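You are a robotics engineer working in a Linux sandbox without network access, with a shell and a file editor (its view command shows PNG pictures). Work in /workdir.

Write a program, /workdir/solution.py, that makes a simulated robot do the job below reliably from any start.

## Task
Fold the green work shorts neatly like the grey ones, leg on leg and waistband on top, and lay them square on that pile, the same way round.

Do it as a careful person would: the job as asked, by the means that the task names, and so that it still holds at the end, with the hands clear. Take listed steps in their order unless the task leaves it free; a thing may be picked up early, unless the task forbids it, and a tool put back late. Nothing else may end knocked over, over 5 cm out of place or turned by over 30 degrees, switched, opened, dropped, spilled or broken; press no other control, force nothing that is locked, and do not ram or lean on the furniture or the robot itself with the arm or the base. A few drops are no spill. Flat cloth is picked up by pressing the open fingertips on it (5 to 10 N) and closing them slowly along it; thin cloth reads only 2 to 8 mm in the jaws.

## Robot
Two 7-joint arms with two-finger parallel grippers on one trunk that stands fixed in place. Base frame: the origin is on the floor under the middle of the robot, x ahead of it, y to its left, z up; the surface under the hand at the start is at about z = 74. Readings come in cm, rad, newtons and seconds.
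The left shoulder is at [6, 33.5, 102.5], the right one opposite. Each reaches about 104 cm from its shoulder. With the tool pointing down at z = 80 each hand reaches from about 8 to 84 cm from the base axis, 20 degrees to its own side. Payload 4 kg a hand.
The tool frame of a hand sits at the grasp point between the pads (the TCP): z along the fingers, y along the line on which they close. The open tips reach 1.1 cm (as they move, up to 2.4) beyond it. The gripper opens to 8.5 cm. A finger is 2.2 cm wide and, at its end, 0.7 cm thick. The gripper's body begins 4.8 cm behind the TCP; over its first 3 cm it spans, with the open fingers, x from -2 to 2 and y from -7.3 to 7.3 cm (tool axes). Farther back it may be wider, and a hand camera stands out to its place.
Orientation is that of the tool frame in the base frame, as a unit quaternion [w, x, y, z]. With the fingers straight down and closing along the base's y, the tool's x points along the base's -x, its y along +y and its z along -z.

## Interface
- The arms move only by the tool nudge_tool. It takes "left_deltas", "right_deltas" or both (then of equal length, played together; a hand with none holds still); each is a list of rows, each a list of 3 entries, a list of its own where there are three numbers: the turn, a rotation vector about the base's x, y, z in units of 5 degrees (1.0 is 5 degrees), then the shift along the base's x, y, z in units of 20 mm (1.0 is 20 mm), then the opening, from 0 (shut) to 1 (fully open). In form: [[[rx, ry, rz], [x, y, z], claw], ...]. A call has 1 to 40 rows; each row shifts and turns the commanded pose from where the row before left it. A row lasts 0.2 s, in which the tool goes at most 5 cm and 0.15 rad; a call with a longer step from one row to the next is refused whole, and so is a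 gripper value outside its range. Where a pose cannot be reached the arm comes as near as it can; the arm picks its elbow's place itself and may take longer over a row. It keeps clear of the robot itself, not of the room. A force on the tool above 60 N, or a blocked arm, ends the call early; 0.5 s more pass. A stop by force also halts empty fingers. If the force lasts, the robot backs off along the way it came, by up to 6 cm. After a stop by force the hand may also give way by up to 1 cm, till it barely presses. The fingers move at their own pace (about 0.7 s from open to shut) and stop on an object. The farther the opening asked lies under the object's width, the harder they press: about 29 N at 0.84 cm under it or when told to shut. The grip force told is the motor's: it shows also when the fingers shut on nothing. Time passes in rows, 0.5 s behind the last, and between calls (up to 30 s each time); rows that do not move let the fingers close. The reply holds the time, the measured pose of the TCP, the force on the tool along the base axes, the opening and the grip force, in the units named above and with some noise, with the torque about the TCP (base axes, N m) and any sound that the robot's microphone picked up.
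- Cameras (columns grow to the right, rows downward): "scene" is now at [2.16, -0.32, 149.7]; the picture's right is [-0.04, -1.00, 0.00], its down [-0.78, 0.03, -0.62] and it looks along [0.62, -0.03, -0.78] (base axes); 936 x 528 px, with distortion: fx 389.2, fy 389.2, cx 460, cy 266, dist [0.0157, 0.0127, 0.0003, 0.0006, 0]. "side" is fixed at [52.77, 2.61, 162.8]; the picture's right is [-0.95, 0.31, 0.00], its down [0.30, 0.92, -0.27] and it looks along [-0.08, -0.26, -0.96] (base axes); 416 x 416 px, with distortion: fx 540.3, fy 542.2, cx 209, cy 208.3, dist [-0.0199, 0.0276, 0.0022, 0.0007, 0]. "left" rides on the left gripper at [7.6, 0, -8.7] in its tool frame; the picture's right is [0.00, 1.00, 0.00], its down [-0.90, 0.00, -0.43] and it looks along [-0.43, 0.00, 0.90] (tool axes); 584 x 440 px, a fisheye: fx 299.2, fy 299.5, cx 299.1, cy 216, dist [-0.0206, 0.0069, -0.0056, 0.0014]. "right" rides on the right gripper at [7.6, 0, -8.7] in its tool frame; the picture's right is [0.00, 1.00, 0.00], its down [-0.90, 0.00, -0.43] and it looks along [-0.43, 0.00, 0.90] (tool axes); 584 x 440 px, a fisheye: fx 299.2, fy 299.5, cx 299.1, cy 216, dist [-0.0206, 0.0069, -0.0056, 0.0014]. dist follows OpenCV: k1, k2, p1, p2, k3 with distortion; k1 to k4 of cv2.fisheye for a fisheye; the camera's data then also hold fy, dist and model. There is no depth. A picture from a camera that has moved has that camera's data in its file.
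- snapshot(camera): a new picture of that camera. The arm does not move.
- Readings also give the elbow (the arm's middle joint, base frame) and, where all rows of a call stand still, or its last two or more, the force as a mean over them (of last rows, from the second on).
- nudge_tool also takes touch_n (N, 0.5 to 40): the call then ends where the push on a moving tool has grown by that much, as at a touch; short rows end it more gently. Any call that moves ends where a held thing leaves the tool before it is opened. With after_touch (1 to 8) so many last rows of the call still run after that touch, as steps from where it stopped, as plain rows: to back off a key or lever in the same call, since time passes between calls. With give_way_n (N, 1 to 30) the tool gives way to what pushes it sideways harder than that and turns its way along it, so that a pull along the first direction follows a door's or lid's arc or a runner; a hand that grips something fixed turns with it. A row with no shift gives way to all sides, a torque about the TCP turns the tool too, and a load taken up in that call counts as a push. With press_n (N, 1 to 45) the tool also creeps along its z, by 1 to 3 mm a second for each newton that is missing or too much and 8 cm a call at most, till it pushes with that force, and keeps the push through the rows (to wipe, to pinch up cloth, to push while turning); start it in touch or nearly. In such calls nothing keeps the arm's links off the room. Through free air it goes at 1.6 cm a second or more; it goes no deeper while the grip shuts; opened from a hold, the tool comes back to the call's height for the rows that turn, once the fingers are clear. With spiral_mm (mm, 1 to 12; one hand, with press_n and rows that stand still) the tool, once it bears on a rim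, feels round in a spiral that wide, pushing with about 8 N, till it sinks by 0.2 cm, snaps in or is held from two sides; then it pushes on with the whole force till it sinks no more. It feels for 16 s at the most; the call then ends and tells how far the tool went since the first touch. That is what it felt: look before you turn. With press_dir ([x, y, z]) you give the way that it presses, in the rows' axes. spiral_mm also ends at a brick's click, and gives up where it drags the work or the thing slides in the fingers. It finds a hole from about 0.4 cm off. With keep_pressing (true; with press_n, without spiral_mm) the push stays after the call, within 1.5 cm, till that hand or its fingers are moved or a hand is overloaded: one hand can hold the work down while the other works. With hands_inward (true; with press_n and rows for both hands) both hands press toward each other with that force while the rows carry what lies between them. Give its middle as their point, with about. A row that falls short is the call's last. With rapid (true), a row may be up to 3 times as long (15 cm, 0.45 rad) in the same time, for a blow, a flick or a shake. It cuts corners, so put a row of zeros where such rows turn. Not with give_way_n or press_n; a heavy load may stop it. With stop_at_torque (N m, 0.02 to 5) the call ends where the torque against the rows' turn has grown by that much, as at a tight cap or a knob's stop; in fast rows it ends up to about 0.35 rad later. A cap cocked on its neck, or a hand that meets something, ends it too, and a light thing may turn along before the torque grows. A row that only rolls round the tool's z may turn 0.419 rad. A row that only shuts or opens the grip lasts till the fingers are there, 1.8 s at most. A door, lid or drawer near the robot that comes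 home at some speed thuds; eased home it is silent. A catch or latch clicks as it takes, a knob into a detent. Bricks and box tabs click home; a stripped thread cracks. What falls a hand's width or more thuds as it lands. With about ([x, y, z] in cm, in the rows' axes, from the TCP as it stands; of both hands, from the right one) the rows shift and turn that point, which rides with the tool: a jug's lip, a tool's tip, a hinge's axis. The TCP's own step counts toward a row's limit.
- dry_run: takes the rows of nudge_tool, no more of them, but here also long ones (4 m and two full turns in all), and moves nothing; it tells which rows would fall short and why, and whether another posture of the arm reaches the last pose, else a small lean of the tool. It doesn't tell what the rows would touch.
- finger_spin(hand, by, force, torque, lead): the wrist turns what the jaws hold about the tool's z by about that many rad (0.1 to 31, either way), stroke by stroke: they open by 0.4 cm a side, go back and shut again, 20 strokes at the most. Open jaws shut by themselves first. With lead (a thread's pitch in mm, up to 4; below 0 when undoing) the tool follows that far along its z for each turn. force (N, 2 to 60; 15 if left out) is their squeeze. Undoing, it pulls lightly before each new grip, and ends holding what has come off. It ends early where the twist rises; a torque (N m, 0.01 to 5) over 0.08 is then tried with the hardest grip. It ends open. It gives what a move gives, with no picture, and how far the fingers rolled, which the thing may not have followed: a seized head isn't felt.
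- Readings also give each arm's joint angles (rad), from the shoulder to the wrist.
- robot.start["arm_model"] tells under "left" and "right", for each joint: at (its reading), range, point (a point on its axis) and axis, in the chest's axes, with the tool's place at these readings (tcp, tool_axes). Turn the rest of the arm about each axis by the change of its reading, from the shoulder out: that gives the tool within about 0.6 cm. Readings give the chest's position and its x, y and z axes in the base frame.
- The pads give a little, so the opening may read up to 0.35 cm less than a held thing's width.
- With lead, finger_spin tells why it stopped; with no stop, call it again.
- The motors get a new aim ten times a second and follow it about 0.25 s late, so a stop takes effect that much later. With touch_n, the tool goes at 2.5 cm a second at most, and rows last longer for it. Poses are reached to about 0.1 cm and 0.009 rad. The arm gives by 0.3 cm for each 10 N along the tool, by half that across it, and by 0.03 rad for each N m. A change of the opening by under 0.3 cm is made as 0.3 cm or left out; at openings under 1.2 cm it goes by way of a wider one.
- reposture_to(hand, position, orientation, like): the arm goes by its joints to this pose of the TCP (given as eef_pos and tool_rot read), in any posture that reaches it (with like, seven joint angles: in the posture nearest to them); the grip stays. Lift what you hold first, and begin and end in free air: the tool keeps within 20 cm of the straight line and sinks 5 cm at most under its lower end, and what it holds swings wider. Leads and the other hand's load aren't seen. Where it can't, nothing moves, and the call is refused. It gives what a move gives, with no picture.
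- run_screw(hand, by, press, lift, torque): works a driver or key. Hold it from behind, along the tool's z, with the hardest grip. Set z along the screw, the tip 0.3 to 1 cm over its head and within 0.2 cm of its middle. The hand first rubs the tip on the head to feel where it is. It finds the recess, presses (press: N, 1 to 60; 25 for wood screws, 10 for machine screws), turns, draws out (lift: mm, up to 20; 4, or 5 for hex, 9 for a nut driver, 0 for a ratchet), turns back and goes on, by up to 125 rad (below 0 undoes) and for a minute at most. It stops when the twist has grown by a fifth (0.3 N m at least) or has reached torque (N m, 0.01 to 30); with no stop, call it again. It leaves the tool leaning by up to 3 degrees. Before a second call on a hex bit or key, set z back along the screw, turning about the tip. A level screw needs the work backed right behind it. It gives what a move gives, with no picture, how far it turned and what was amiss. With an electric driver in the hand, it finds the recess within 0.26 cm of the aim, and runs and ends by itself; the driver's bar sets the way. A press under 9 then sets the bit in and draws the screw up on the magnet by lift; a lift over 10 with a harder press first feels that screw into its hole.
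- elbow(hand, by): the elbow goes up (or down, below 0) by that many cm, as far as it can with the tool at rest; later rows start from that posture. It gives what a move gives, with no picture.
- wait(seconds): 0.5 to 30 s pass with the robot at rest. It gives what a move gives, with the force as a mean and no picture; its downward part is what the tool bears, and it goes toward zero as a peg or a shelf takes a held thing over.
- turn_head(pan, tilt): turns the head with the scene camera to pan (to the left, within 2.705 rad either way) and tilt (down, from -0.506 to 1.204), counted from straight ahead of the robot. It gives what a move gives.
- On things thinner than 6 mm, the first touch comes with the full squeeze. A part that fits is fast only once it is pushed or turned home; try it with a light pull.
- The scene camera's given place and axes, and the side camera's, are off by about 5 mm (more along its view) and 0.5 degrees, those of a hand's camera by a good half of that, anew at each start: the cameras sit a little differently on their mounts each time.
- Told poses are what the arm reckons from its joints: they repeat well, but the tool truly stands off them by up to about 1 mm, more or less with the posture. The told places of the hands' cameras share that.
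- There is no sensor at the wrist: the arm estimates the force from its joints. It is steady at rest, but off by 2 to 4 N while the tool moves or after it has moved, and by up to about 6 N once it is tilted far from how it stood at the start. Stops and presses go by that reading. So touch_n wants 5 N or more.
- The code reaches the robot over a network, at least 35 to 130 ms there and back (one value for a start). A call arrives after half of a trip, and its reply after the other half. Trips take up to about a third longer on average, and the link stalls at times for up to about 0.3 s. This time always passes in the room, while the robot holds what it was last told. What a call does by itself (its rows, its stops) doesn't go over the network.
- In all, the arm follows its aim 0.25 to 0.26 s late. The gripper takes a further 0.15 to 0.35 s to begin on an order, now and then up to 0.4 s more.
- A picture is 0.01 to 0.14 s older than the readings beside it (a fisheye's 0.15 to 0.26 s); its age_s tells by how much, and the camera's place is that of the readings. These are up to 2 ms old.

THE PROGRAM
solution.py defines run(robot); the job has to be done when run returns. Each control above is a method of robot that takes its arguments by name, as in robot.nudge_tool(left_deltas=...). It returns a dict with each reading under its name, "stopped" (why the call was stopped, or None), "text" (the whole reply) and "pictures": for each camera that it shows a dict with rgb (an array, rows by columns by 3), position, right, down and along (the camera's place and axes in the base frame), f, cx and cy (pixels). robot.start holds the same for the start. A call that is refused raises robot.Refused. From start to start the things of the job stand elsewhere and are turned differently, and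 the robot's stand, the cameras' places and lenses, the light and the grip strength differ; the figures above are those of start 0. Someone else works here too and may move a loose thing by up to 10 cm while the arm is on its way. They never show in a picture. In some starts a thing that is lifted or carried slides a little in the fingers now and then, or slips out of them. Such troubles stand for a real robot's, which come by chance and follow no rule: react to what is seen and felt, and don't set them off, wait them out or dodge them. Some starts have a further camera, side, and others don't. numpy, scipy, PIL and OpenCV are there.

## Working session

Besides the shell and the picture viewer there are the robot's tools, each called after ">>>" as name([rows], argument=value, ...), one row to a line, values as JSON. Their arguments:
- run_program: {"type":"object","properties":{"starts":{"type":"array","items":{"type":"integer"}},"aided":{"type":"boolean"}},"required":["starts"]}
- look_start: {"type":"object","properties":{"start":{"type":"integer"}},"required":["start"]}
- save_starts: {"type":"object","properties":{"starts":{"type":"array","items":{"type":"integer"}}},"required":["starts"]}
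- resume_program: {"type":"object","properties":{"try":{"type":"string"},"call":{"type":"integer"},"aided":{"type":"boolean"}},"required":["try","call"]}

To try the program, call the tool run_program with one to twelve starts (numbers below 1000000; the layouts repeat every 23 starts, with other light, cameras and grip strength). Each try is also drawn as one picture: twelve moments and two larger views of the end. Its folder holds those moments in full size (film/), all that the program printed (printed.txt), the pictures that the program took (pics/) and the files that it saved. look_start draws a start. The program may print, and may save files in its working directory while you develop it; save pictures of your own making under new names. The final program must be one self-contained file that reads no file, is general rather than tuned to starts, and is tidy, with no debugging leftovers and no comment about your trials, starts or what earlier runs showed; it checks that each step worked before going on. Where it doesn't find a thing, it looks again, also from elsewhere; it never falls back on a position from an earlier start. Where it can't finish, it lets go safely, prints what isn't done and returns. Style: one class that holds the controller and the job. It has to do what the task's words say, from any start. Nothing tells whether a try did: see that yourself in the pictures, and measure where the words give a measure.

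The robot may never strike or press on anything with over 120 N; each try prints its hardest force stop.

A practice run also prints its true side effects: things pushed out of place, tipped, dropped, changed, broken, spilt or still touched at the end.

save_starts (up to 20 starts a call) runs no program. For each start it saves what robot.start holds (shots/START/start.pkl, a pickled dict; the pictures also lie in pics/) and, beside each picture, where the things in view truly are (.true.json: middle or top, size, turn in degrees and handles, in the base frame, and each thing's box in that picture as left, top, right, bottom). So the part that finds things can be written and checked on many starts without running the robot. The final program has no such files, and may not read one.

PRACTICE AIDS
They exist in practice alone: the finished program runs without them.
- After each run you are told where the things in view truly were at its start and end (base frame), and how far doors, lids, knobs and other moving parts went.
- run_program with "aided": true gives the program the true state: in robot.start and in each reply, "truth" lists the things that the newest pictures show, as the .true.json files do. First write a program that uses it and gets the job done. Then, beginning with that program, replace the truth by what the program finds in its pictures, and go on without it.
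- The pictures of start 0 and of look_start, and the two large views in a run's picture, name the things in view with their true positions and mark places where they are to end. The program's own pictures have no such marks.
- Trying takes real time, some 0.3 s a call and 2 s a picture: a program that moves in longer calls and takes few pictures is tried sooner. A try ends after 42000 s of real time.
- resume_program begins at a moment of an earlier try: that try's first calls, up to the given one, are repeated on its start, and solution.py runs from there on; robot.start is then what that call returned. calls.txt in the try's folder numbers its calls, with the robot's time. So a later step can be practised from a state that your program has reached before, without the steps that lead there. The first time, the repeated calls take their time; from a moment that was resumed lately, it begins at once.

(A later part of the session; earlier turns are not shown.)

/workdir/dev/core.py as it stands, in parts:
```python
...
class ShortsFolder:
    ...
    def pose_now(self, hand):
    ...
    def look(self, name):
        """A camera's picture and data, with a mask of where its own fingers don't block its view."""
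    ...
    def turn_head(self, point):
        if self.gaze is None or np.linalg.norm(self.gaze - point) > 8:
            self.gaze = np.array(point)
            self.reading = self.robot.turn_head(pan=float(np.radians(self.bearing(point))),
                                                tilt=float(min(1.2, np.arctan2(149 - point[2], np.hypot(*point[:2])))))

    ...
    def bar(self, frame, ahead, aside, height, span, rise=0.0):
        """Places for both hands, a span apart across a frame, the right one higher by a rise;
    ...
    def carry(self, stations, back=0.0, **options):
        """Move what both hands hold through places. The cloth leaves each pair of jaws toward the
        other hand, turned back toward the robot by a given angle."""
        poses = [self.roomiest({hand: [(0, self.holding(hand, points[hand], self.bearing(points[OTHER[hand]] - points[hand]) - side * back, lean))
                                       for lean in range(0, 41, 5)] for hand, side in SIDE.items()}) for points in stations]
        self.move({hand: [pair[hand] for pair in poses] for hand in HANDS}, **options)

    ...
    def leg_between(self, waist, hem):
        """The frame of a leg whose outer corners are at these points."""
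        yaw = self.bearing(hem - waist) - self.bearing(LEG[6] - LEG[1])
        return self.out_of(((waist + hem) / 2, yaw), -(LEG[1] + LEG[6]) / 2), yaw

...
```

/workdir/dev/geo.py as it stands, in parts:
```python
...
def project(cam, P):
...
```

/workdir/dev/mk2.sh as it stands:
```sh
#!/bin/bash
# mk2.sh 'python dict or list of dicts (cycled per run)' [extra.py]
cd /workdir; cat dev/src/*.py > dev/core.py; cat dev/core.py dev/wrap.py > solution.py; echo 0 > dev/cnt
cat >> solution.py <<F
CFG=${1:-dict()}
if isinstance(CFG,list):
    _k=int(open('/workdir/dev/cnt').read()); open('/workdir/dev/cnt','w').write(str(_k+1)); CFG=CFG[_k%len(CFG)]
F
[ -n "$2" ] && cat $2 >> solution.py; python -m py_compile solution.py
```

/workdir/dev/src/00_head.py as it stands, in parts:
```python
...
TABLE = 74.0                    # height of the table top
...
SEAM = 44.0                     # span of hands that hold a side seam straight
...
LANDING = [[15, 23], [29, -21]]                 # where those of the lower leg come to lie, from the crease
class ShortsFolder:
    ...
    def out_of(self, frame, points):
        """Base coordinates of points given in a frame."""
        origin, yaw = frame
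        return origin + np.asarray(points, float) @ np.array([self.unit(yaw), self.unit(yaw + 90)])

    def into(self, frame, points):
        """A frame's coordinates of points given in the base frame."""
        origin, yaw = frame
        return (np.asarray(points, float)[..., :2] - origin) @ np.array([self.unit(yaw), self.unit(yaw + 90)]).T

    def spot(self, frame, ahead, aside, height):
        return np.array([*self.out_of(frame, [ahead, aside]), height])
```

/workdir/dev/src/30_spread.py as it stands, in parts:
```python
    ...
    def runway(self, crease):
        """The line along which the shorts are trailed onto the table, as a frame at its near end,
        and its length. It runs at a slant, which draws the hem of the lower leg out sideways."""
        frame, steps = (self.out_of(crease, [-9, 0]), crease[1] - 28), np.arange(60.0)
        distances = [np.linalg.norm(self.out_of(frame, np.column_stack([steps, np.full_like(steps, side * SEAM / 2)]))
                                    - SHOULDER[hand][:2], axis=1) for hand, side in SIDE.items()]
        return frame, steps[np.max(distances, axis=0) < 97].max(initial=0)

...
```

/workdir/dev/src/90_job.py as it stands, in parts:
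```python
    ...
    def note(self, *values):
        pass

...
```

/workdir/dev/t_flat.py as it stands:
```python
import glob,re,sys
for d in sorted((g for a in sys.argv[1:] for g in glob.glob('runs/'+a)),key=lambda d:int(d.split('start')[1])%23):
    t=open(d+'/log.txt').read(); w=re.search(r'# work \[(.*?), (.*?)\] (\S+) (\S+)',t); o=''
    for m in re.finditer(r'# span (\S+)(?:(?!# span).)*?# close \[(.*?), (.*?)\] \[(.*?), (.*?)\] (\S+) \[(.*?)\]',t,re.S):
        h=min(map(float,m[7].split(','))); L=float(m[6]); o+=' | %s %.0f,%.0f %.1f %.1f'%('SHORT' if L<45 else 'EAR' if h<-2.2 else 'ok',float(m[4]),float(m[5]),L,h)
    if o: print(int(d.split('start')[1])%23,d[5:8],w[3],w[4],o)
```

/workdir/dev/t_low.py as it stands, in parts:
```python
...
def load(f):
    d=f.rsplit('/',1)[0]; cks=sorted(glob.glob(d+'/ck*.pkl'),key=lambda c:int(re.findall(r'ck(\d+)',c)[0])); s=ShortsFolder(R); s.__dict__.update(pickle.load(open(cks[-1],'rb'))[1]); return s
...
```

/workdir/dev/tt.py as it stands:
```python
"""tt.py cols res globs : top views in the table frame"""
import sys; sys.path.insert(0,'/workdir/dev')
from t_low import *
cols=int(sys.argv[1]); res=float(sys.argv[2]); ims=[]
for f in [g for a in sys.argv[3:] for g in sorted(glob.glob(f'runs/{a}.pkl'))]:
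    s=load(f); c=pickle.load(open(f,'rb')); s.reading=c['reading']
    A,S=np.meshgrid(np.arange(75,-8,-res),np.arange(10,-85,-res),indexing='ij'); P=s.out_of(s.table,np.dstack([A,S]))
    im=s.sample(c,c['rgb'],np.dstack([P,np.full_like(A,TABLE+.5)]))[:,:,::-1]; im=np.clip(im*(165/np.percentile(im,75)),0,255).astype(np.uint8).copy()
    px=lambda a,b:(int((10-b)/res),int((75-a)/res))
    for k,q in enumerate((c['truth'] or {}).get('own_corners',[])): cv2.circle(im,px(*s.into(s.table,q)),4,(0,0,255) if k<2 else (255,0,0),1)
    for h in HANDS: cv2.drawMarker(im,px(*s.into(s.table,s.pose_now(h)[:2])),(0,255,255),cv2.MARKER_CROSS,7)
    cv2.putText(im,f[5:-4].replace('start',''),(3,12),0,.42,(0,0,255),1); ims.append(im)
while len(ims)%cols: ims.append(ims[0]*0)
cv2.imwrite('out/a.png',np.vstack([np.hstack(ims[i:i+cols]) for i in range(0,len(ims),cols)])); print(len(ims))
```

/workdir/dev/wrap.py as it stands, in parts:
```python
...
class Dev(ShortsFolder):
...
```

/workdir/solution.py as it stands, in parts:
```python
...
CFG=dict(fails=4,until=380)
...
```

```bash
cd /workdir; python dev/t_flat.py '0[4-7]*' | cut -c1-200; nproc; free -g | head -2
```

```text
0 064 4.0 54.0  | ok 32,-20 46.5 -1.3
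0 074 4.0 54.0  | EAR 29,-24 47.6 -5.0 | EAR 30,-21 47.9 -4.2 | EAR 28,-22 47.3 -4.8 | EAR 30,-22 47.2 -3.2 | EAR 28,-21 47.3 -4.7 | EAR 30,-21 46.8 -2.8 | EAR 28,-20 47.1 -3.6 | EAR 30,-22 47.0 -2.7
1 065 14.0 54.0  | SHORT 30,-22 43.8 -0.8 | ok 32,-21 45.9 -1.2
1 073 12.0 54.0  | ok 31,-23 46.1 -0.9
2 066 20.0 51.0  | ok 28,-21 46.5 -0.6
2 064 20.0 51.0  | EAR 28,-24 48.1 -4.7 | ok 29,-21 45.8 -0.9
3 064 6.0 56.0  | EAR 28,-20 47.2 -2.8 | ok 30,-21 46.3 -0.5
3 074 6.0 55.0  | ok 29,-20 45.6 -0.4
4 064 6.0 58.0  | ok 28,-20 46.8 -1.1
5 073 0.0 51.0  | EAR 26,-24 47.3 -4.2 | ok 26,-25 46.4 0.6
5 074 0.0 51.0  | EAR 25,-26 47.4 -4.9 | SHORT 28,-19 40.1 -6.1 | EAR 24,-23 45.5 -9.6 | EAR 23,-27 46.6 -8.8 | EAR 23,-23 45.8 -10.7 | EAR 26,-23 46.3 -7.6 | EAR 25,-22 46.1 -7.2
6 064 2.0 51.0  | ok 28,-21 47.7 -1.4
7 064 6.0 56.0  | ok 30,-23 47.3 -1.3
7 074 6.0 56.0  | EAR 28,-23 46.0 -2.5 | ok 30,-21 47.2 -2.2 | ok 28,-22 47.0 -0.1
8 073 20.0 43.0  | ok 24,-24 45.0 -1.0 | ok 24,-26 48.0 -1.8 | ok 25,-24 47.0 -1.3
8 074 20.0 42.0  | ok 24,-23 46.9 -0.7
9 064 6.0 58.0  | ok 31,-19 46.9 -0.6
9 073 6.0 58.0  | SHORT 30,-18 43.7 0.2 | EAR 26,-24 47.2 -5.1 | SHORT 32,-12 43.4 0.0 | SHORT 29,-15 43.6 -5.8
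9 074 6.0 58.0  | EAR 27,-21 47.7 -4.2 | ok 30,-23 47.7 0.1
10 066 4.0 52.0  | EAR 28,-21 46.6 -3.2 | ok 29,-21 47.4 0.5
10 074 8.0 53.0  | ok 29,-20 46.7 -0.7
10 073 8.0 53.0  | ok 28,-22 46.4 -0.8
11 065 6.0 57.0  | EAR 26,-22 46.3 -5.2 | ok 30,-18 47.0 -0.3
12 066 6.0 56.0  | ok 30,-20 47.0 -1.8
13 074 6.0 56.0  | EAR 28,-22 47.3 -3.6 | ok 31,-20 47.9 0.8
13 065 6.0 57.0  | ok 29,-22 46.7 -0.5
14 074 12.0 54.0  | ok 31,-18 47.4 -0.6
14 065 8.0 53.0  | ok 28,-20 47.1 -1.8
15 066 6.0 56.0  | ok 30,-19 45.6 -0.9
16 066 2.0 59.0  | SHORT 29,-21 43.7 -1.3 | ok 31,-19 46.5 -0.2
17 065 6.0 53.0  | ok 31,-20 46.3 -0.5
17 066 8.0 54.0  | EAR 28,-21 47.6 -4.7 | ok 32,-20 47.4 0.3
18 064 0.0 53.0  | ok 26,-22 47.5 -1.4
18 073 2.0 53.0  | EAR 27,-22 47.0 -5.2 | ok 29,-23 47.1 -1.5
18 066 0.0 53.0  | ok 27,-21 47.5 -1.5
19 064 20.0 47.0  | EAR 29,-23 47.4 -4.4 | SHORT 28,-24 44.6 -1.6 | ok 28,-22 46.8 -0.8
19 066 20.0 47.0  | ok 28,-21 46.0 -0.8
19 073 20.0 46.0  | ok 26,-22 46.1 -0.7
19 074 20.0 45.0  | SHORT 24,-24 44.0 -4.9 | EAR 25,-25 45.5 -2.6 | SHORT 26,-22 44.8 -2.9 | SHORT 24,-22 44.8 -3.4 | EAR 23,-22 45.1 -4.5 | ok 23,-24 45.0 -0.4
20 066 20.0 49.0  | ok 26,-23 46.8 -0.3
21 073 20.0 47.0  | EAR 22,-26 46.4 -5.5 | EAR 26,-24 46.1 -2.6 | EAR 25,-21 46.0 -3.6 | EAR 27,-21 46.6 -2.5 | ok 24,-22 46.4 -0.4
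21 066 20.0 47.0  | EAR 25,-24 47.3 -5.0 | ok 28,-23 48.2 -0.0
21 074 16.0 47.0  | ok 26,-23 46.3 -1.0
21 065 20.0 47.0  | EAR 26,-23 45.9 -3.9 | ok 28,-22 46.5 0.3
22 074 18.0 49.0  | EAR 25,-24 45.5 -3.6 | EAR 28,-23 46.9 -4.9 | SHORT 27,-22 43.5 -4.5
22 065 20.0 49.0  | ok 28,-22 47.5 0.1
2
               total        used        free      shared  buff/cache   available
Mem:               3           0           3           0           0           3Traceback (most recent call last):
  File "/workdir/dev/t_flat.py", line 5, in <module>
    h=min(map(float,m[7].split(','))); L=float(m[6]); o+=' | %s %.0f,%.0f %.1f %.1f'%('SHORT' if L<45 else 'EAR' if h<-2.2 else 'ok',float(m[4]),float(m[5]),L,h)
                                                                                                                                                 ~~~~~^^^^^^
ValueError: could not convert string to float: '-22.7] 47.5\n  71 t=138/1934  l [49.1, -6.2, 78.0] F[0, 0, 0] g0.28 r [71.7, -44.5, 78.0] F[1, 0, 0] g0.2  \n  72 t=139/1985  l [49.1, -6.2, 78.0] F[0, 0, 0] g5.08 r [71.6, -44.5, 78.0] F[0, 0, 0] g5.05  \n== take_middle at call 72 t=139\n  73 t=143/2026  l [44.2, 12.0, 102.4] F[0, 0, 0] g5.08 r [39.0, -73.9, 102.3] F[1, -1, 0] g5.08  \n  74 t=147/2033  r [43.2, -67.3, 105.2] F[2, -1, 0] g8.53  \n  75 snap p21 right [[72.6, -46.0, 74.3], [74.0, -45.0, 76.6], [50.2, -4.4, 76.8], [52.5, -5.6, 74.7]] 78.2\n  76 t=150/2037  r [48.5, -29.6, 102.7] F[1, 0, 0] g8.53  \n  77 snap p22 right [[72.6, -46.0, 74.3], [74.0, -45.0, 76.6], [50.2, -4.4, 76.8], [52.5, -5.6, 74.7]] 78.2\n   # half 1180.4 [0.2, 1.6] [0.1, 1.1] [0.6, 1.1] [-0.7, 0.2] [-0.6, 0.6] [0.5, 1.1] [0.4, 1.0] [-0.8, 1.1] [-0.1, 0.6]\n  78 t=154/2045  l [42.0, -29.9, 86.6] F[0, 0, 0] g5.55 r [65.1, -27.0, 85.0] F[1, 1, 1] g5.53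  left hand out of reach, approached as far as the arm can: row 12 (row 12: the arm would meet the other arm; short by 3.7 cm and 0.052 rad) \n  79 t=154/2047  l [41.9, -29.9, 86.6] F[0, 0, 0] g5.55 r [65.1, -27.1, 85.1] F[1, 1, 1] g5.53  left hand out of reach, approached as far as the arm can: row 1 (row 1: the arm would meet the other arm; short by 1.7 cm and 0.035 rad) \n!! FAIL a move fell 4 cm short (None)\n== recover at call 79 t=154\n  80 t=156/2049  l [42.0, -29.9, 86.6] F[0, 0, 0] g5.05 r [65.1, -27.1, 85.1] F[1, 1, 1] g5.05  \n== take_corner at call 80 t=156\n  81 t=160/2055  l [44.3, 11.9, 102.4] F[0, 0, 0] g5.08 r [39.0, -73.8, 102.4] F[1, 0, 1] g5.05  \n  82 t=161/2057   \n  83 snap p23 scene [[72.6, -46.0, 74.3], [74.0, -45.0, 76.6], [50.2, -4.4, 76.8], [52.5, -5.6, 74.7]] 78.2\n  84 t=164/2063  l [47.2, -21.4, 101.6] F[1, -1, -1] g5.08  \n  85 snap p24 left [[72.6, -46.0, 74.3], [74.0, -45.0, 76.6], [50.2, -4.4, 76.8], [52.5, -5.6, 74.7]] 78.2\n  86 t=167/2069  l [48.1, -42.3, 86.9] F[0, -1, -1] g4.15  \n  87 snap p25 left [[72.6, -46.0, 74.3], [74.0, -45.0, 76.6], [50.2, -4.4, 76.8], [52.5, -5.6, 74.7]] 78.2\n   # tip [50.1, -52.8] [49.7, -52.2] 56.4\n  88 t=169/2074  l [49.8, -49.5, 81.9] F[0, 0, 0] g4.15  \n  89 t=170/2086  l [49.8, -49.6, 76.8] F[0, 0, -1] g4.15  \n  90 t=172/2122 P l [49.8, -49.7, 76.6] F[0, 1, 4] g4.2  \n  91 t=174/2168 P l [50.1, -49.8, 76.7] F[0, 0, 7] g0.2  \n== take_lowest at call 91 t=174\n  92 t=180/2334  l [47.7, -43.2, 144.8] F[-1, -1, -4] g0.2  \n  93 t=182/2359   \n  94 snap p26 scene [[47.6, -46.5, 93.3], [41.9, -42.2, 122.8], [52.5, -36.5, 100.0], [52.5, -40.3, 95.0]] 146.1\n   # hang left 10.5 50.5\n  95 t=187/2445  l [49.1, -7.4, 96.0] F[1, 0, 0] g0.15  \n  96 t=188/2462   \n  97 snap p27 scene [[53.3, -45.4, 75.5], [46.4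, -18.5, 78.3], [49.8, -25.5, 74.1], [52.7, -37.4, 74.1]] 94.7\n  98 t=193/2531  r [54.9, -44.4, 90.8] F[2, -2, 1] g5.05  \n  99 snap p28 right [[53.3, -45.4, 75.5], [46.4, -18.5, 78.3], [49.8, -25.5, 74.1], [52.7, -37.4, 74.1]] 94.7\n   # tip [54.2, -45.7] [52.2, -45.3] 53.7\n  100 t=194/2547  r [53.2, -44.0, 81.8] F[3, 0, 0] g5.05  \n  101 t=195/2559  r [53.2, -44.1, 76.8] F[1, -1, 1] g5.05  \n  102 t=196/2580 P r [53.2, -44.1, 76.3] F[1, 0, 4] g5.05  \n  103 t=199/2610 P r [53.2, -44.0, 76.6] F[1, 1, 7] g0.33  \n== stretch at call 103 t=199\n  104 t=200/2619  l [49.0, -7.4, 99.9] F[0, 0, -2] g0.15 r [53.2, -44.0, 80.3] F[2, 0, 0] g0.33  \n  105 t=204/2659  l [65.2, -9.9, 136.4] F[-1, -2, -2] g0.15 r [62.7, -53.4, 136.8] F[0, 1, -3] g0.33  \n  106 t=206/2669   \n  107 snap p29 scene [[63.2, -54.1, 136.3], [73.1, -17.9, 111.6], [74.3, -19.0, 91.4], [66.8, -39.5, 94.3]] 137.2\n   # drape 42.9 7.0 42.5 26.0 1264.2\n  108 t=208/2698  l [65.4, -4.1, 136.5] F[-2, -10, -2] g0.15 r [62.4, -59.2, 136.7] F[0, 8, -2] g0.33  \n  109 snap p30 scene [[62.9, -60.0, 136.3], [76.8, -6.1, 112.2], [71.3, -21.6, 99.5], [66.9, -35.4, 102.0]] 137.1\n   # drape 54.8 1.0 34.0 16.0 1155.2\n== take_apex at call 109 t=208\n  110 t=213/2745  l [56.9, -8.6, 95.2] F[-1, 0, 0] g0.0 r [53.4, -63.7, 95.0] F[2, 0, 1] g0.33 stopped in row 21 (left hand): the held thing left the tool; the commanded pose is now the measured one stopped in row 21 (left hand): the held thing left the tool; the commanded pose is now the measured one \n!! FAIL the left hand has no cloth\n== recover at call 110 t=213\n  111 t=214/2759  l [56.9, -8.6, 95.2] F[0, 0, 0] g4.95  \n== take_lowest at call 111 t=214\n  112 t=219/2804  l [44.2, 11.9, 102.3] F[0, 0, 0] g4.95  \n  113 t=224/2857  r [70.3, -19.3, 147.0] F[-3, 0, -4] g0.33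  \n  114 t=225/2869   \n  115 snap p31 scene [[71.2, -19.7, 146.5], [66.5, -18.7, 78.1], [72.9, -9.3, 82.1], [83.0, -29.2, 106.7]] 147.7\n   # hang right 32 73.0\n  116 t=230/2911  r [46.0, -51.2, 111.5] F[1, 0, -1] g0.33  \n  117 t=231/2922   \n  118 snap p32 scene [[45.8, -51.8, 110.5], [68.2, -22.0, 74.7], [63.2, -17.3, 74.6], [57.6, -45.7, 74.4]] 112.0\n  119 t=234/2949  l [64.9, -14.0, 90.1] F[1, 0, 0] g4.95  \n  120 snap p33 left [[45.8, -51.8, 110.6], [68.2, -22.0, 74.7], [63.2, -17.3, 74.6], [57.6, -45.7, 74.4]] 112.0\n   # tip [64.8, -17.9] [63.6, -17.9] -103.4\n  121 t=236/2963  l [63.3, -18.6, 82.1] F[1, 0, -1] g4.95  \n  122 t=237/2971  l [63.3, -18.6, 77.1] F[0, 0, -1] g4.95  \n  123 t=238/2983 P l [63.3, -18.6, 76.3] F[0, 1, 2] g5.0  \n  124 t=241/3018 P l [63.2, -18.8, 76.6] F[-3, 1, 7] g0.33  \n== stretch at call 124 t=241\n  125 t=243/3032  l [63.3, -18.6, 79.7] F[1, 0, 0] g0.28 r [46.1, -51.2, 115.5] F[1, 0, 0] g0.33  \n  126 t=248/3075  l [65.3, -9.9, 136.6] F[-1, -2, -4] g0.2 r [62.7, -53.5, 136.8] F[1, 1, -2] g0.33  \n  127 t=249/3085   \n  128 snap p34 scene [[63.2, -54.2, 136.2], [65.4, -9.0, 88.5], [66.8, -9.6, 134.4], [78.4, -22.8, 106.7]] 137.2\n   # drape 43.0 13.0 46.5 21.0 1192.0\n  129 t=252/3101  l [65.7, -3.5, 136.6] F[-1, -2, -3] g0.2 r [62.4, -59.8, 136.7] F[0, 0, -2] g0.33  \n  130 snap p35 scene [[62.9, -60.6, 136.3], [65.5, -12.0, 88.6], [67.1, -2.9, 134.4], [75.5, -24.3, 109.1]] 137.2\n   # drape 56.1 9.5 43.5 18.5 1232.2\n== take_apex at call 130 t=252\n  131 t=257/3153  l [44.8, -8.7, 85.5] F[1, -1, -1] g0.2 r [41.6, -63.6, 85.4] F[1, -1, 0] g0.33  \n  132 t=259/3167  r [41.6, -63.7, 85.5] F[1, -1, 1] g5.05  \n  133 t=260/3177   \n  134 snap p36 scene [[41.5, -65.9, 78.3], [80.1, -16.8, 74.1], [44.6, -7.0, 83.2], [71.0, -30.0, 76.7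]] 84.9\n  135 t=264/3214  r [79.9, -22.7, 90.6] F[1, -1, 0] g5.53  \n  136 snap p37 right [[41.5, -65.9, 78.3], [80.1, -16.8, 74.1], [44.7, -7.0, 83.2], [71.0, -30.0, 76.7]] 84.9\n   # tip [83.8, -20.7] [82.8, -17.9] -157.8\n  137 t=266/3228  r [80.7, -18.6, 81.9] F[0, -1, 1] g5.53  \n  138 t=267/3238  r [80.8, -18.9, 77.0] F[0, 0, 3] g5.55  \n  139 t=268/3248 P r [80.8, -18.8, 76.9] F[0, 0, 5] g5.55  \n  140 t=271/3278 P r [80.8, -18.8, 77.0] F[0, 0, 8] g0.4  \n== stretch at call 140 t=271\n  141 t=272/3289  l [44.9, -8.6, 89.5] F[1, -1, -1] g0.2 r [80.6, -18.8, 80.2] F[0, 0, -2] g0.35  \n  142 t=277/3348  l [65.2, -10.3, 136.3] F[-1, -7, -1] g0.2 r [62.9, -53.2, 137.0] F[0, 5, -3] g0.33  \n  143 t=278/3360   \n  144 snap p38 scene [[68.0, -39.1, 76.3], [65.2, -53.9, 133.7], [66.8, -10.0, 134.1], [60.1, -5.8, 103.8]] 137.0\n   # drape 42.3 -1.5 46.0 20.0 1708.2\n== turn_over at call 144 t=278\n  145 t=282/3392  l [61.2, -10.7, 131.7] F[-1, -9, 2] g0.2 r [58.6, -52.0, 145.8] F[1, 8, -7] g0.33  \n  146 snap p39 scene [[54.2, -44.1, 80.2], [61.7, -53.0, 143.2], [64.0, -11.1, 130.6], [57.9, -15.7, 96.1]] 146.1\n   # drape 43.4 -2.0 44.5 62.0 1722.5\n  147 t=288/3446  l [27.1, -12.7, 91.6] F[3, -12, 2] g0.25 r [37.2, -54.1, 101.3] F[-1, 12, -3] g0.35  \n== take_seam at call 147 t=288\n  148 t=290/3465  l [31.3, -11.2, 80.1] F[0, -5, 0] g0.2 r [41.9, -52.5, 80.6] F[1, 6, 0] g0.33  \n  149 t=293/3490  l [31.5, -11.5, 80.3] F[-1, 0, -1] g5.0 r [41.9, -52.5, 80.5] F[2, 0, 0] g5.05  \n  150 t=299/3504  l [48.2, -5.4, 90.3] F[0, 2, 0] g4.6 r [73.0, -43.8, 90.9] F[1, 1, 1] g4.65  \n  151 snap p40 left [[71.7, -50.7, 75.2], [42.1, -52.3, 74.3], [33.5, -11.4, 74.7], [51.1, -9.3, 74.9]] 78.6\n  152 snap p41 right [[71.7, -50.7, 75.2], [42.1, -52.3, 74.3], [33.5, -11.4, 74.7], [51.1,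 -9.3, 74.9]] 78.6\n   # tip [49.3, -4.9] [50.9, -8.7'
```

```bash
cd /workdir; cat > dev/x_lay.py <<'E'
def _stations(self, v):
    crease, (runway, far) = self.crease, self.runway(self.crease)
    def at(way, aside, yaw, z, rise=0):
        return self.bar((self.out_of(runway, [way, aside]), crease[1] + yaw), 0, 0, z, SEAM, rise)
    if v == 'base':
        return [at(far - 1, 0, -28, 138, 2), at(far - 2, 0, -28, 129), at(0.7 * far, 0, -28, 121), at(18, 2, -18, 106, 4), self.bar(crease, -9, 0, TABLE + 20, SEAM, 10)]
    if v == 'neg':
        return [at(far - 2, -3, -28, 138, -12), at(far - 3, -6, -28, 130, -14), at(0.7 * far, -5, -28, 122, -12), at(18, 0, -18, 106, -2), self.bar(crease, -9, 0, TABLE + 20, SEAM, 10)]
    if v == 'curve':
        return [at(far - 1, 0, -28, 138, 2), at(far - 2, 0, -28, 129), at(0.7 * far, -10, -28, 121), at(20, -8, -22, 108, 4), self.bar(crease, -9, 0, TABLE + 20, SEAM, 10)]
def _lay_leg(self):
    vs = CFG['variants']; self.nv = getattr(self, 'nv', -1) + 1
    if self.nv >= len(vs): raise SystemExit
    v = vs[self.nv]; self.note('variant', v)
    self.carry([self.bar(self.work, 22, 0, 137, SEAM, 15)], back=80, rest=4)
    st = _stations(self, v)
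    if CFG.get('snap'):
        self.turn_head(self.spot(self.work, 25, -8, 92))
        for s in [None] + st:
            if s: self.carry([s], back=80)
            self.look('scene'); self.look('right')
    else:
        self.carry(st, back=80)
    self.leg = self.leg_between(*self.out_of(self.crease, LANDING))
Dev.lay_leg = _lay_leg
E
bash dev/mk2.sh "dict({'try':'074_start23'},call=62,step='lay_again',variants=['base','neg','curve'],snap=1,fails=1,stop=['check_legs'])" dev/x_lay.py
```

```text
(no output)
```

>>> resume_program(try="074_start23", call=62, aided=true)

```text
start 23: the program ran to its end; ended at 249 s after 98 calls; force stops 0; side effects: ws shorts is still touched; picture: runs/075_start23/film.png
truly, at the start (base frame, cm): green shorts middle [58.8, -9.6, 77.3], its own corners (two of the hem, then the upper outer ends) [[53.9, -9.7, 74.1], [57.1, -21.0, 74.1], [68.1, -19.9, 74.4], [67.2, -4.8, 74.3]], the middle of its top edge [62.6, -16.6, 74.1], 19% lying open; notched end middle [48.2, 39.4, 82.5], turned -84.0 degrees; plain end middle [47.7, 44.2, 82.5], turned -84.0 degrees; sample box middle [66.5, 41.8, 82.6], turned -84.0 degrees; folded grey shorts middle [64.0, -49.4, 76.4], turned -83.0 degrees; folded grey shorts middle [62.3, -51.0, 74.8], turned -85.0 degrees
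truly, at the end (base frame, cm): green shorts middle [61.3, -6.3, 98.5], its own corners (two of the hem, then the upper outer ends) [[66.8, -28.3, 129.3], [53.9, -27.9, 74.8], [62.3, 17.1, 84.7], [61.9, 13.9, 116.5]], the middle of its top edge [61.1, 15.1, 103.6], 20% lying open
The lower leg doesn't lie flat.
The lower leg doesn't lie flat.
The lower leg doesn't lie flat.
```

```bash
cd /workdir; grep -E '#|==' runs/075_start23/log.txt | grep -v tip | cut -c1-150; ls runs/075_start23/p*.pkl | xargs -n1 basename | tr '\n' ' '; cat > dev/seq.py <<'E'
"""seq.py run first count : scene crops and right views along a laying"""
import pickle,cv2,numpy as np,sys,glob
sys.path.insert(0,'/workdir/dev')
from geo import *
run,k0,n=sys.argv[1],int(sys.argv[2]),int(sys.argv[3]); top=[];bot=[]
for i in range(n):
    for j,L in ((0,top),(1,bot)):
        f=glob.glob(f'runs/{run}/p{k0+2*i+j:02d}_*.pkl')[0]; p=pickle.load(open(f,'rb')); im=p['rgb'][:,:,::-1].copy()
        C=np.array(p['truth']['own_corners']); Q=project(p,C)
        im=np.uint8(255*(im/255.)**0.7)
        for k,q in enumerate(Q): cv2.circle(im,tuple(np.int32(q)),3,(0,0,255) if k<2 else (255,0,0),1)
        if j==0:
            c=(Q[np.argmin(C[:2,2])]*.65+Q[2+np.argmin(C[2:,2])]*.35)+[0,-10]; im=cv2.getRectSubPix(im,(220,200),tuple(map(float,c)))
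        else:
            c=Q[np.argmin(C[:2,2])]+[-30,30]; im=cv2.getRectSubPix(im,(308,280),tuple(map(float,c)))
        L.append(cv2.resize(im,(330,300),interpolation=cv2.INTER_CUBIC))
h=n//2 if n>4 else n
rows=[np.hstack(top[:h]),np.hstack(bot[:h])]+([np.hstack(top[h:]),np.hstack(bot[h:])] if n>4 else [])
cv2.imwrite('out/a.png',np.vstack(rows))
E
python dev/seq.py 075_start23 1 6
```

```text
== lay_again at call 62 t=0
   # variant base
== fold_legs at call 82 t=142
   # close [18.0, 22.6] [28.5, -23.7] 47.4 [0.1, 0.0, -1.0, -3.8]
== take_seam at call 85 t=146
   # span 45.5
== lay_again at call 95 t=162
   # variant neg
== fold_legs at call 114 t=183
   # close [14.4, 24.9] [32.9, -15.3] 44.2 [-0.5, -0.5, -0.8, -0.6]
== take_seam at call 117 t=187
   # span 42.1
== lay_again at call 127 t=207
   # variant curve
== fold_legs at call 146 t=224
   # close [16.4, 19.2] [21.9, -24.3] 43.8 [-0.8, -0.8, -1.0, -2.7]
== take_seam at call 149 t=227
   # span 43.9
== lay_again at call 159 t=246
p01_scene_lay_again.pkl p02_right_lay_again.pkl p03_scene_lay_again.pkl p04_right_lay_again.pkl p05_scene_lay_again.pkl p06_right_lay_again.pkl p07_scene_lay_again.pkl p08_right_lay_again.pkl p09_scene_lay_again.pkl p10_right_lay_again.pkl p11_scene_lay_again.pkl p12_right_lay_again.pkl p13_left_fold_legs.pkl p14_right_fold_legs.pkl p15_left_take_seam.pkl p16_right_take_seam.pkl p17_scene_lay_again.pkl p18_right_lay_again.pkl p19_scene_lay_again.pkl p20_right_lay_again.pkl p21_scene_lay_again.pkl p22_right_lay_again.pkl p23_scene_lay_again.pkl p24_right_lay_again.pkl p25_scene_lay_again.pkl p26_right_lay_again.pkl p27_scene_lay_again.pkl p28_right_lay_again.pkl p29_left_fold_legs.pkl p30_right_fold_legs.pkl p31_left_take_seam.pkl p32_right_take_seam.pkl p33_scene_lay_again.pkl p34_right_lay_again.pkl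 p35_scene_lay_again.pkl p36_right_lay_again.pkl p37_scene_lay_again.pkl p38_right_lay_again.pkl p39_scene_lay_again.pkl p40_right_lay_again.pkl p41_scene_lay_again.pkl p42_right_lay_again.pkl p43_scene_lay_again.pkl p44_right_lay_again.pkl p45_left_fold_legs.pkl p46_right_fold_legs.pkl p47_left_take_seam.pkl p48_right_take_seam.pkl 
```

View /workdir/out/a.png

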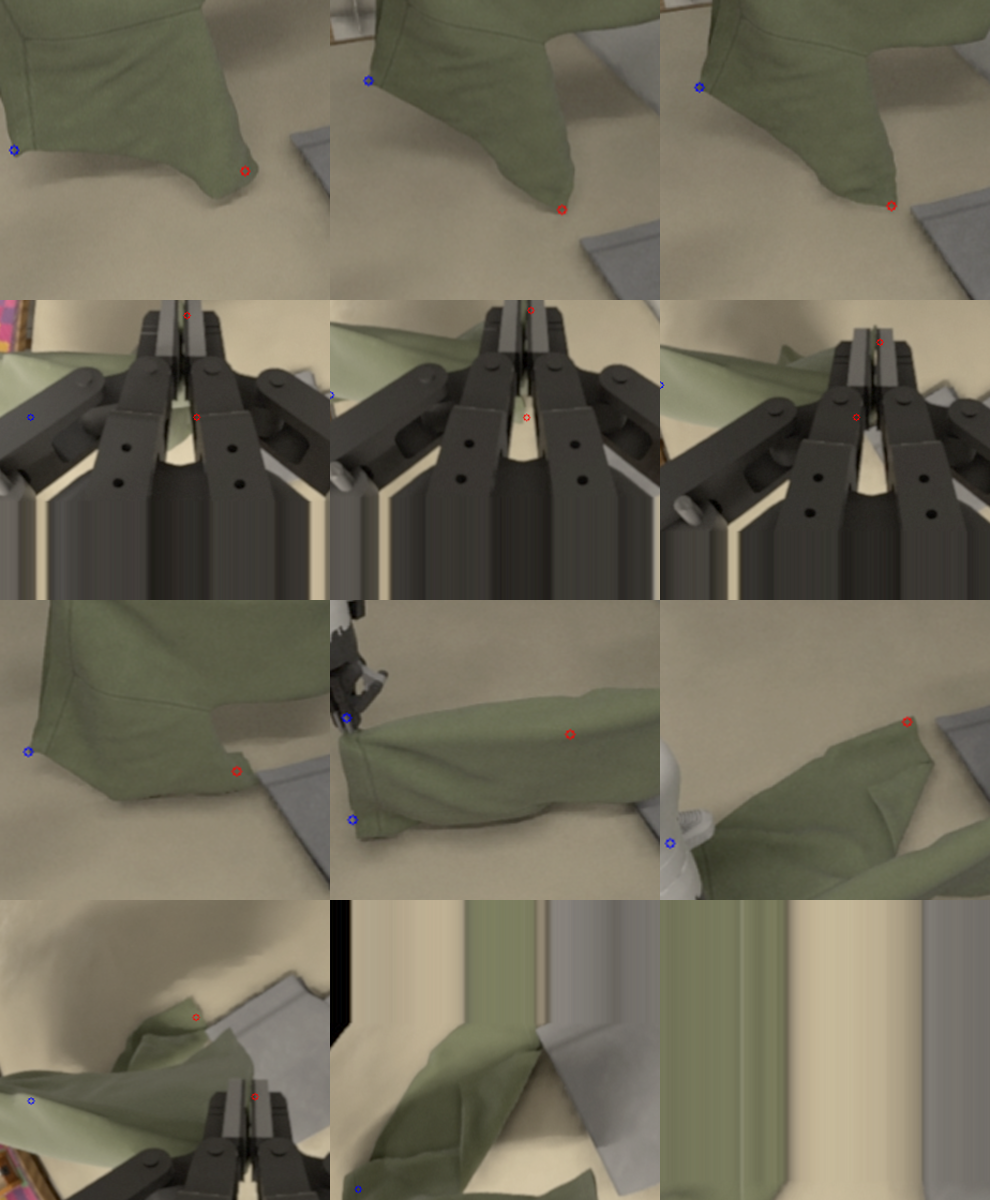

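```bash
cd /workdir; cat > dev/seq2.py <<'E'
"""seq2.py cols globs : scene crops"""
import pickle,cv2,numpy as np,sys,glob
sys.path.insert(0,'/workdir/dev')
from geo import *
cols=int(sys.argv[1]); ims=[]
for f in [g for a in sys.argv[2:] for g in sorted(glob.glob('runs/'+a.replace('_','_start',1)+'*.pkl'))]:
    p=pickle.load(open(f,'rb')); im=p['rgb'][:,:,::-1].copy()
    C=np.array(p['truth']['own_corners']); Q=project(p,C)
    im=np.uint8(255*(im/255.)**0.7)
    for k,q in enumerate(Q): cv2.circle(im,tuple(np.int32(q)),3,(0,0,255) if k<2 else (255,0,0),1)
    c=(Q[np.argmin(C[:2,2])]*.65+Q[2+np.argmin(C[2:,2])]*.35)+[0,-10]; im=cv2.getRectSubPix(im,(230,200),tuple(map(float,c)))
    im=cv2.resize(im,(253,220),interpolation=cv2.INTER_CUBIC); cv2.putText(im,f[5:-4].replace('start','')[:12],(3,12),0,.42,(0,0,255),1); ims.append(im)
while len(ims)%cols: ims.append(ims[0]*0)
cv2.imwrite('out/a.png',np.vstack([np.hstack(ims[i:i+cols]) for i in range(0,len(ims),cols)]))
E
python dev/seq2.py 6 '075_23/p*scene'; cp out/a.png out/b.png; python dev/tt.py 3 0.22 '075_start23/p*right_take_seam' '075_start23/p*left_take_seam'
```

```text
6
```

View /workdir/out/b.png

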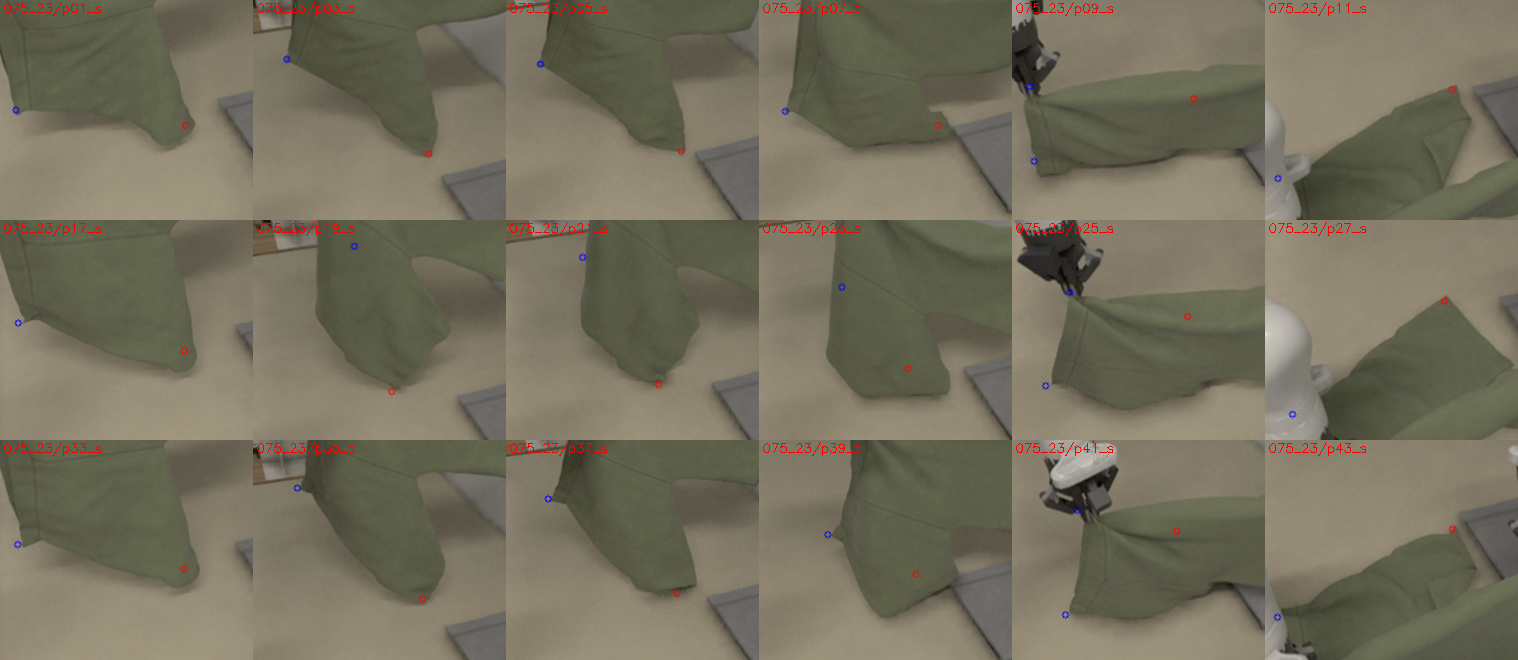

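View /workdir/out/a.png

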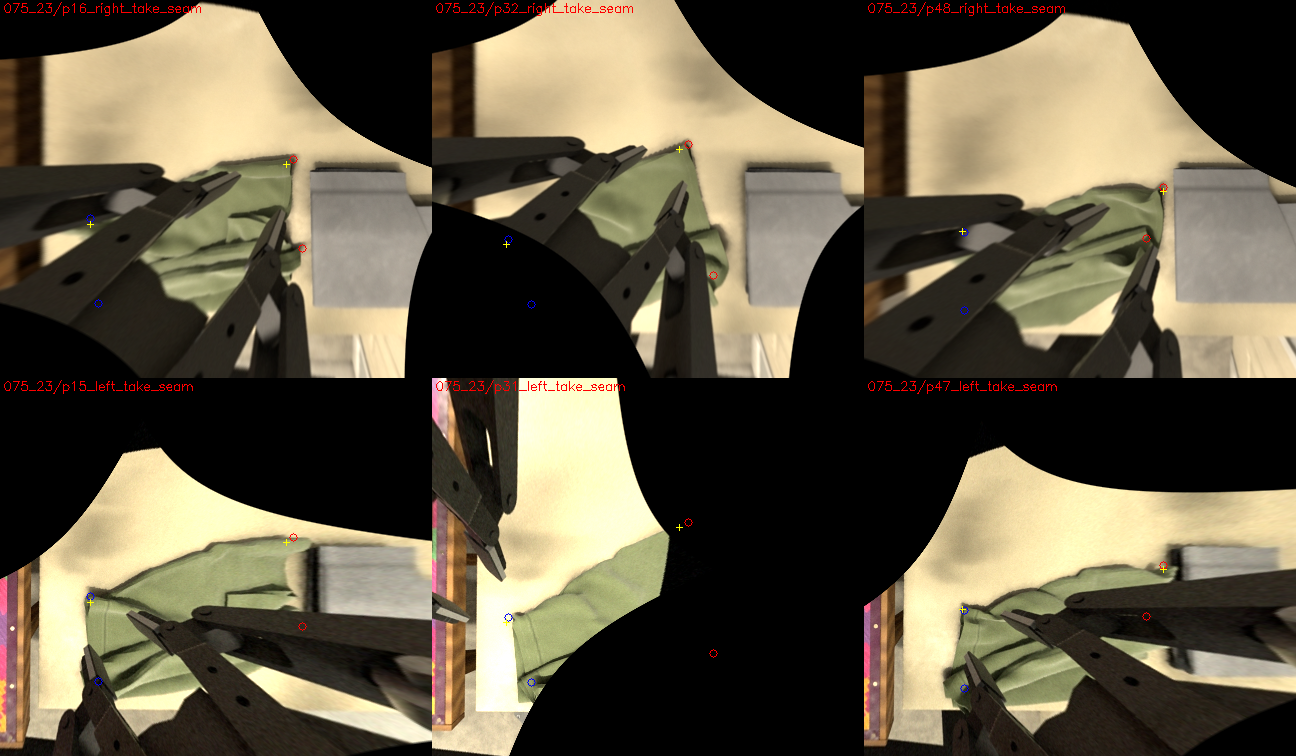

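```bash
cd /workdir; cat dev/t_low.py | head -30; cat > dev/t_trk.py <<'E'
import sys; sys.path.insert(0,'/workdir/dev')
from t_low import *
for f in sorted(glob.glob(f'runs/{sys.argv[1]}.pkl')):
    s=load(f); c=pickle.load(open(f,'rb')); s.reading=c['reading']; C=np.array(c['truth']['own_corners'])
    h=C[np.argmin(C[:2,2])]; w=C[2+np.argmin(C[2:,2])]
    r=lambda p:np.round([*s.into(s.crease,p),p[2]-74]).astype(int).tolist()
    print(f[-25:-4],'L',r(s.pose_now('left')[:3]),'R',r(s.pose_now('right')[:3]),'hem',r(h),'waist',r(w),'Rtab',s.into(s.table,s.pose_now('right')[:3]).round(),'elb',s.into(s.table,s.reading['right_elbow']).round())
print('pile',s.into(s.crease,s.out_of(s.pile['frame'],[[0,0],[27,0]])).round(1))
E
python dev/t_trk.py '075_start23/p*scene*'
```

```text
import sys,pickle,glob,re; sys.path.insert(0,'/workdir/dev')
from core import *
class R: start=pickle.load(open("/workdir/shots/0/start.pkl","rb"))
def load(f):
    d=f.rsplit('/',1)[0]; cks=sorted(glob.glob(d+'/ck*.pkl'),key=lambda c:int(re.findall(r'ck(\d+)',c)[0])); s=ShortsFolder(R); s.__dict__.update(pickle.load(open(cks[-1],'rb'))[1]); return s
def cam(s,f):
    p=pickle.load(open(f,'rb')); name=f.split('/')[-1].split('_')[1]; s.reading=p['reading']
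    class Rb:
        def snapshot(_,camera): return {'pictures':{camera:p}}
    s.robot=Rb(); return s.look(name)
if __name__=='__main__':
  for f in sorted(g for a in sys.argv[1:] for g in glob.glob(f'runs/{a}/p*_left_fold_legs.pkl')):
    k=int(re.findall(r'/p(\d+)_',f)[0]); g=f.replace(f'p{k:02d}_left',f'p{k+1:02d}_right')
    try:
        s=load(f); corners={h:s.out_of(s.crease,CORNER[h]) for h in HANDS}
        sh={h:s.shape_of(cam(s,x),'green',corners[h],30,TABLE+.6) for h,x in zip(HANDS,(f,g))}
        w,hm=(s.tip_of(sh[h],near=corners[h],within=9)[0] for h in HANDS); leg=s.leg_between(w,hm)
        D=lambda h,P:np.round(s.depth_in(sh[h],s.out_of(leg,P)),1).tolist()
        print(f[5:22],f'{np.linalg.norm(w-hm):.1f}','waist',D('left',[[0,o] for o in(16,12,8,4)]),'hem',D('right',[[45.5,o] for o in (26,22,18,14,10)]),'seam',D('left',LEG[2:4]),D('right',LEG[4:6]))
    except Exception as e: print(f,repr(e))
3/p01_scene_lay_again L [23, 19, 56] R [20, -22, 71] hem [20, -17, 4] waist [22, 19, 20] Rtab [ 32. -53.] elb [-20. -54.]
3/p03_scene_lay_again L [45, -4, 63] R [25, -43, 65] hem [34, -29, 4] waist [53, 1, 29] Rtab [ 38. -74.] elb [-15. -59.]
3/p05_scene_lay_again L [47, -5, 55] R [27, -44, 55] hem [30, -27, 0] waist [53, 3, 21] Rtab [ 40. -74.] elb [-10. -60.]
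3/p07_scene_lay_again L [35, 2, 47] R [14, -37, 47] hem [30, -27, 0] waist [37, 10, 12] Rtab [ 27. -69.] elb [-17. -58.]
3/p09_scene_lay_again L [15, 14, 30] R [1, -28, 34] hem [30, -27, 0] waist [26, 16, 0] Rtab [ 13. -60.] elb [-21. -56.]
3/p11_scene_lay_again L [-9, 21, 15] R [-9, -21, 25] hem [28, -24, 2] waist [19, 21, 1] Rtab [  3. -54.] elb [-23. -55.]
3/p17_scene_lay_again L [23, 19, 55] R [20, -22, 71] hem [22, -13, 4] waist [24, 21, 23] Rtab [ 32. -53.] elb [-20. -55.]
3/p19_scene_lay_again L [39, -5, 70] R [19, -43, 58] hem [32, -13, 4] waist [46, -10, 38] Rtab [ 32. -74.] elb [-15. -60.]
3/p21_scene_lay_again L [41, -10, 63] R [22, -47, 49] hem [33, -17, 0] waist [51, -4, 31] Rtab [ 35. -78.] elb [-11. -62.]
3/p23_scene_lay_again L [32, -3, 54] R [12, -41, 42] hem [33, -17, 0] waist [42, -3, 24] Rtab [ 25. -72.] elb [-15. -61.]
3/p25_scene_lay_again L [14, 12, 33] R [0, -29, 31] hem [33, -16, 0] waist [22, 21, 4] Rtab [ 12. -62.] elb [-19. -59.]
3/p27_scene_lay_again L [-9, 21, 15] R [-9, -21, 25] hem [32, -16, 1] waist [14, 25, 0] Rtab [  2. -54.] elb [-23. -56.]
3/p33_scene_lay_again L [23, 19, 56] R [20, -22, 71] hem [21, -12, 5] waist [23, 21, 23] Rtab [ 32. -53.] elb [-19. -55.]
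3/p35_scene_lay_again L [45, -4, 63] R [25, -43, 65] hem [36, -27, 5] waist [57, -1, 32] Rtab [ 38. -74.] elb [-15. -60.]
3/p37_scene_lay_again L [47, -5, 55] R [27, -44, 55] hem [33, -24, 0] waist [53, 3, 24] Rtab [ 40. -74.] elb [-11. -61.]
3/p39_scene_lay_again L [30, -7, 47] R [9, -46, 47] hem [32, -24, 0] waist [38, -2, 16] Rtab [ 23. -78.] elb [-19. -61.]
3/p41_scene_lay_again L [13, 4, 32] R [-3, -37, 36] hem [35, -25, 1] waist [20, 10, 1] Rtab [  9. -69.] elb [-24. -58.]
3/p43_scene_lay_again L [-9, 21, 15] R [-9, -21, 25] hem [22, -25, 2] waist [15, 19, 0] Rtab [  2. -54.] elb [-23. -57.]
pile [[ -0.7 -26.5]
 [ 26.2 -28.2]]
```

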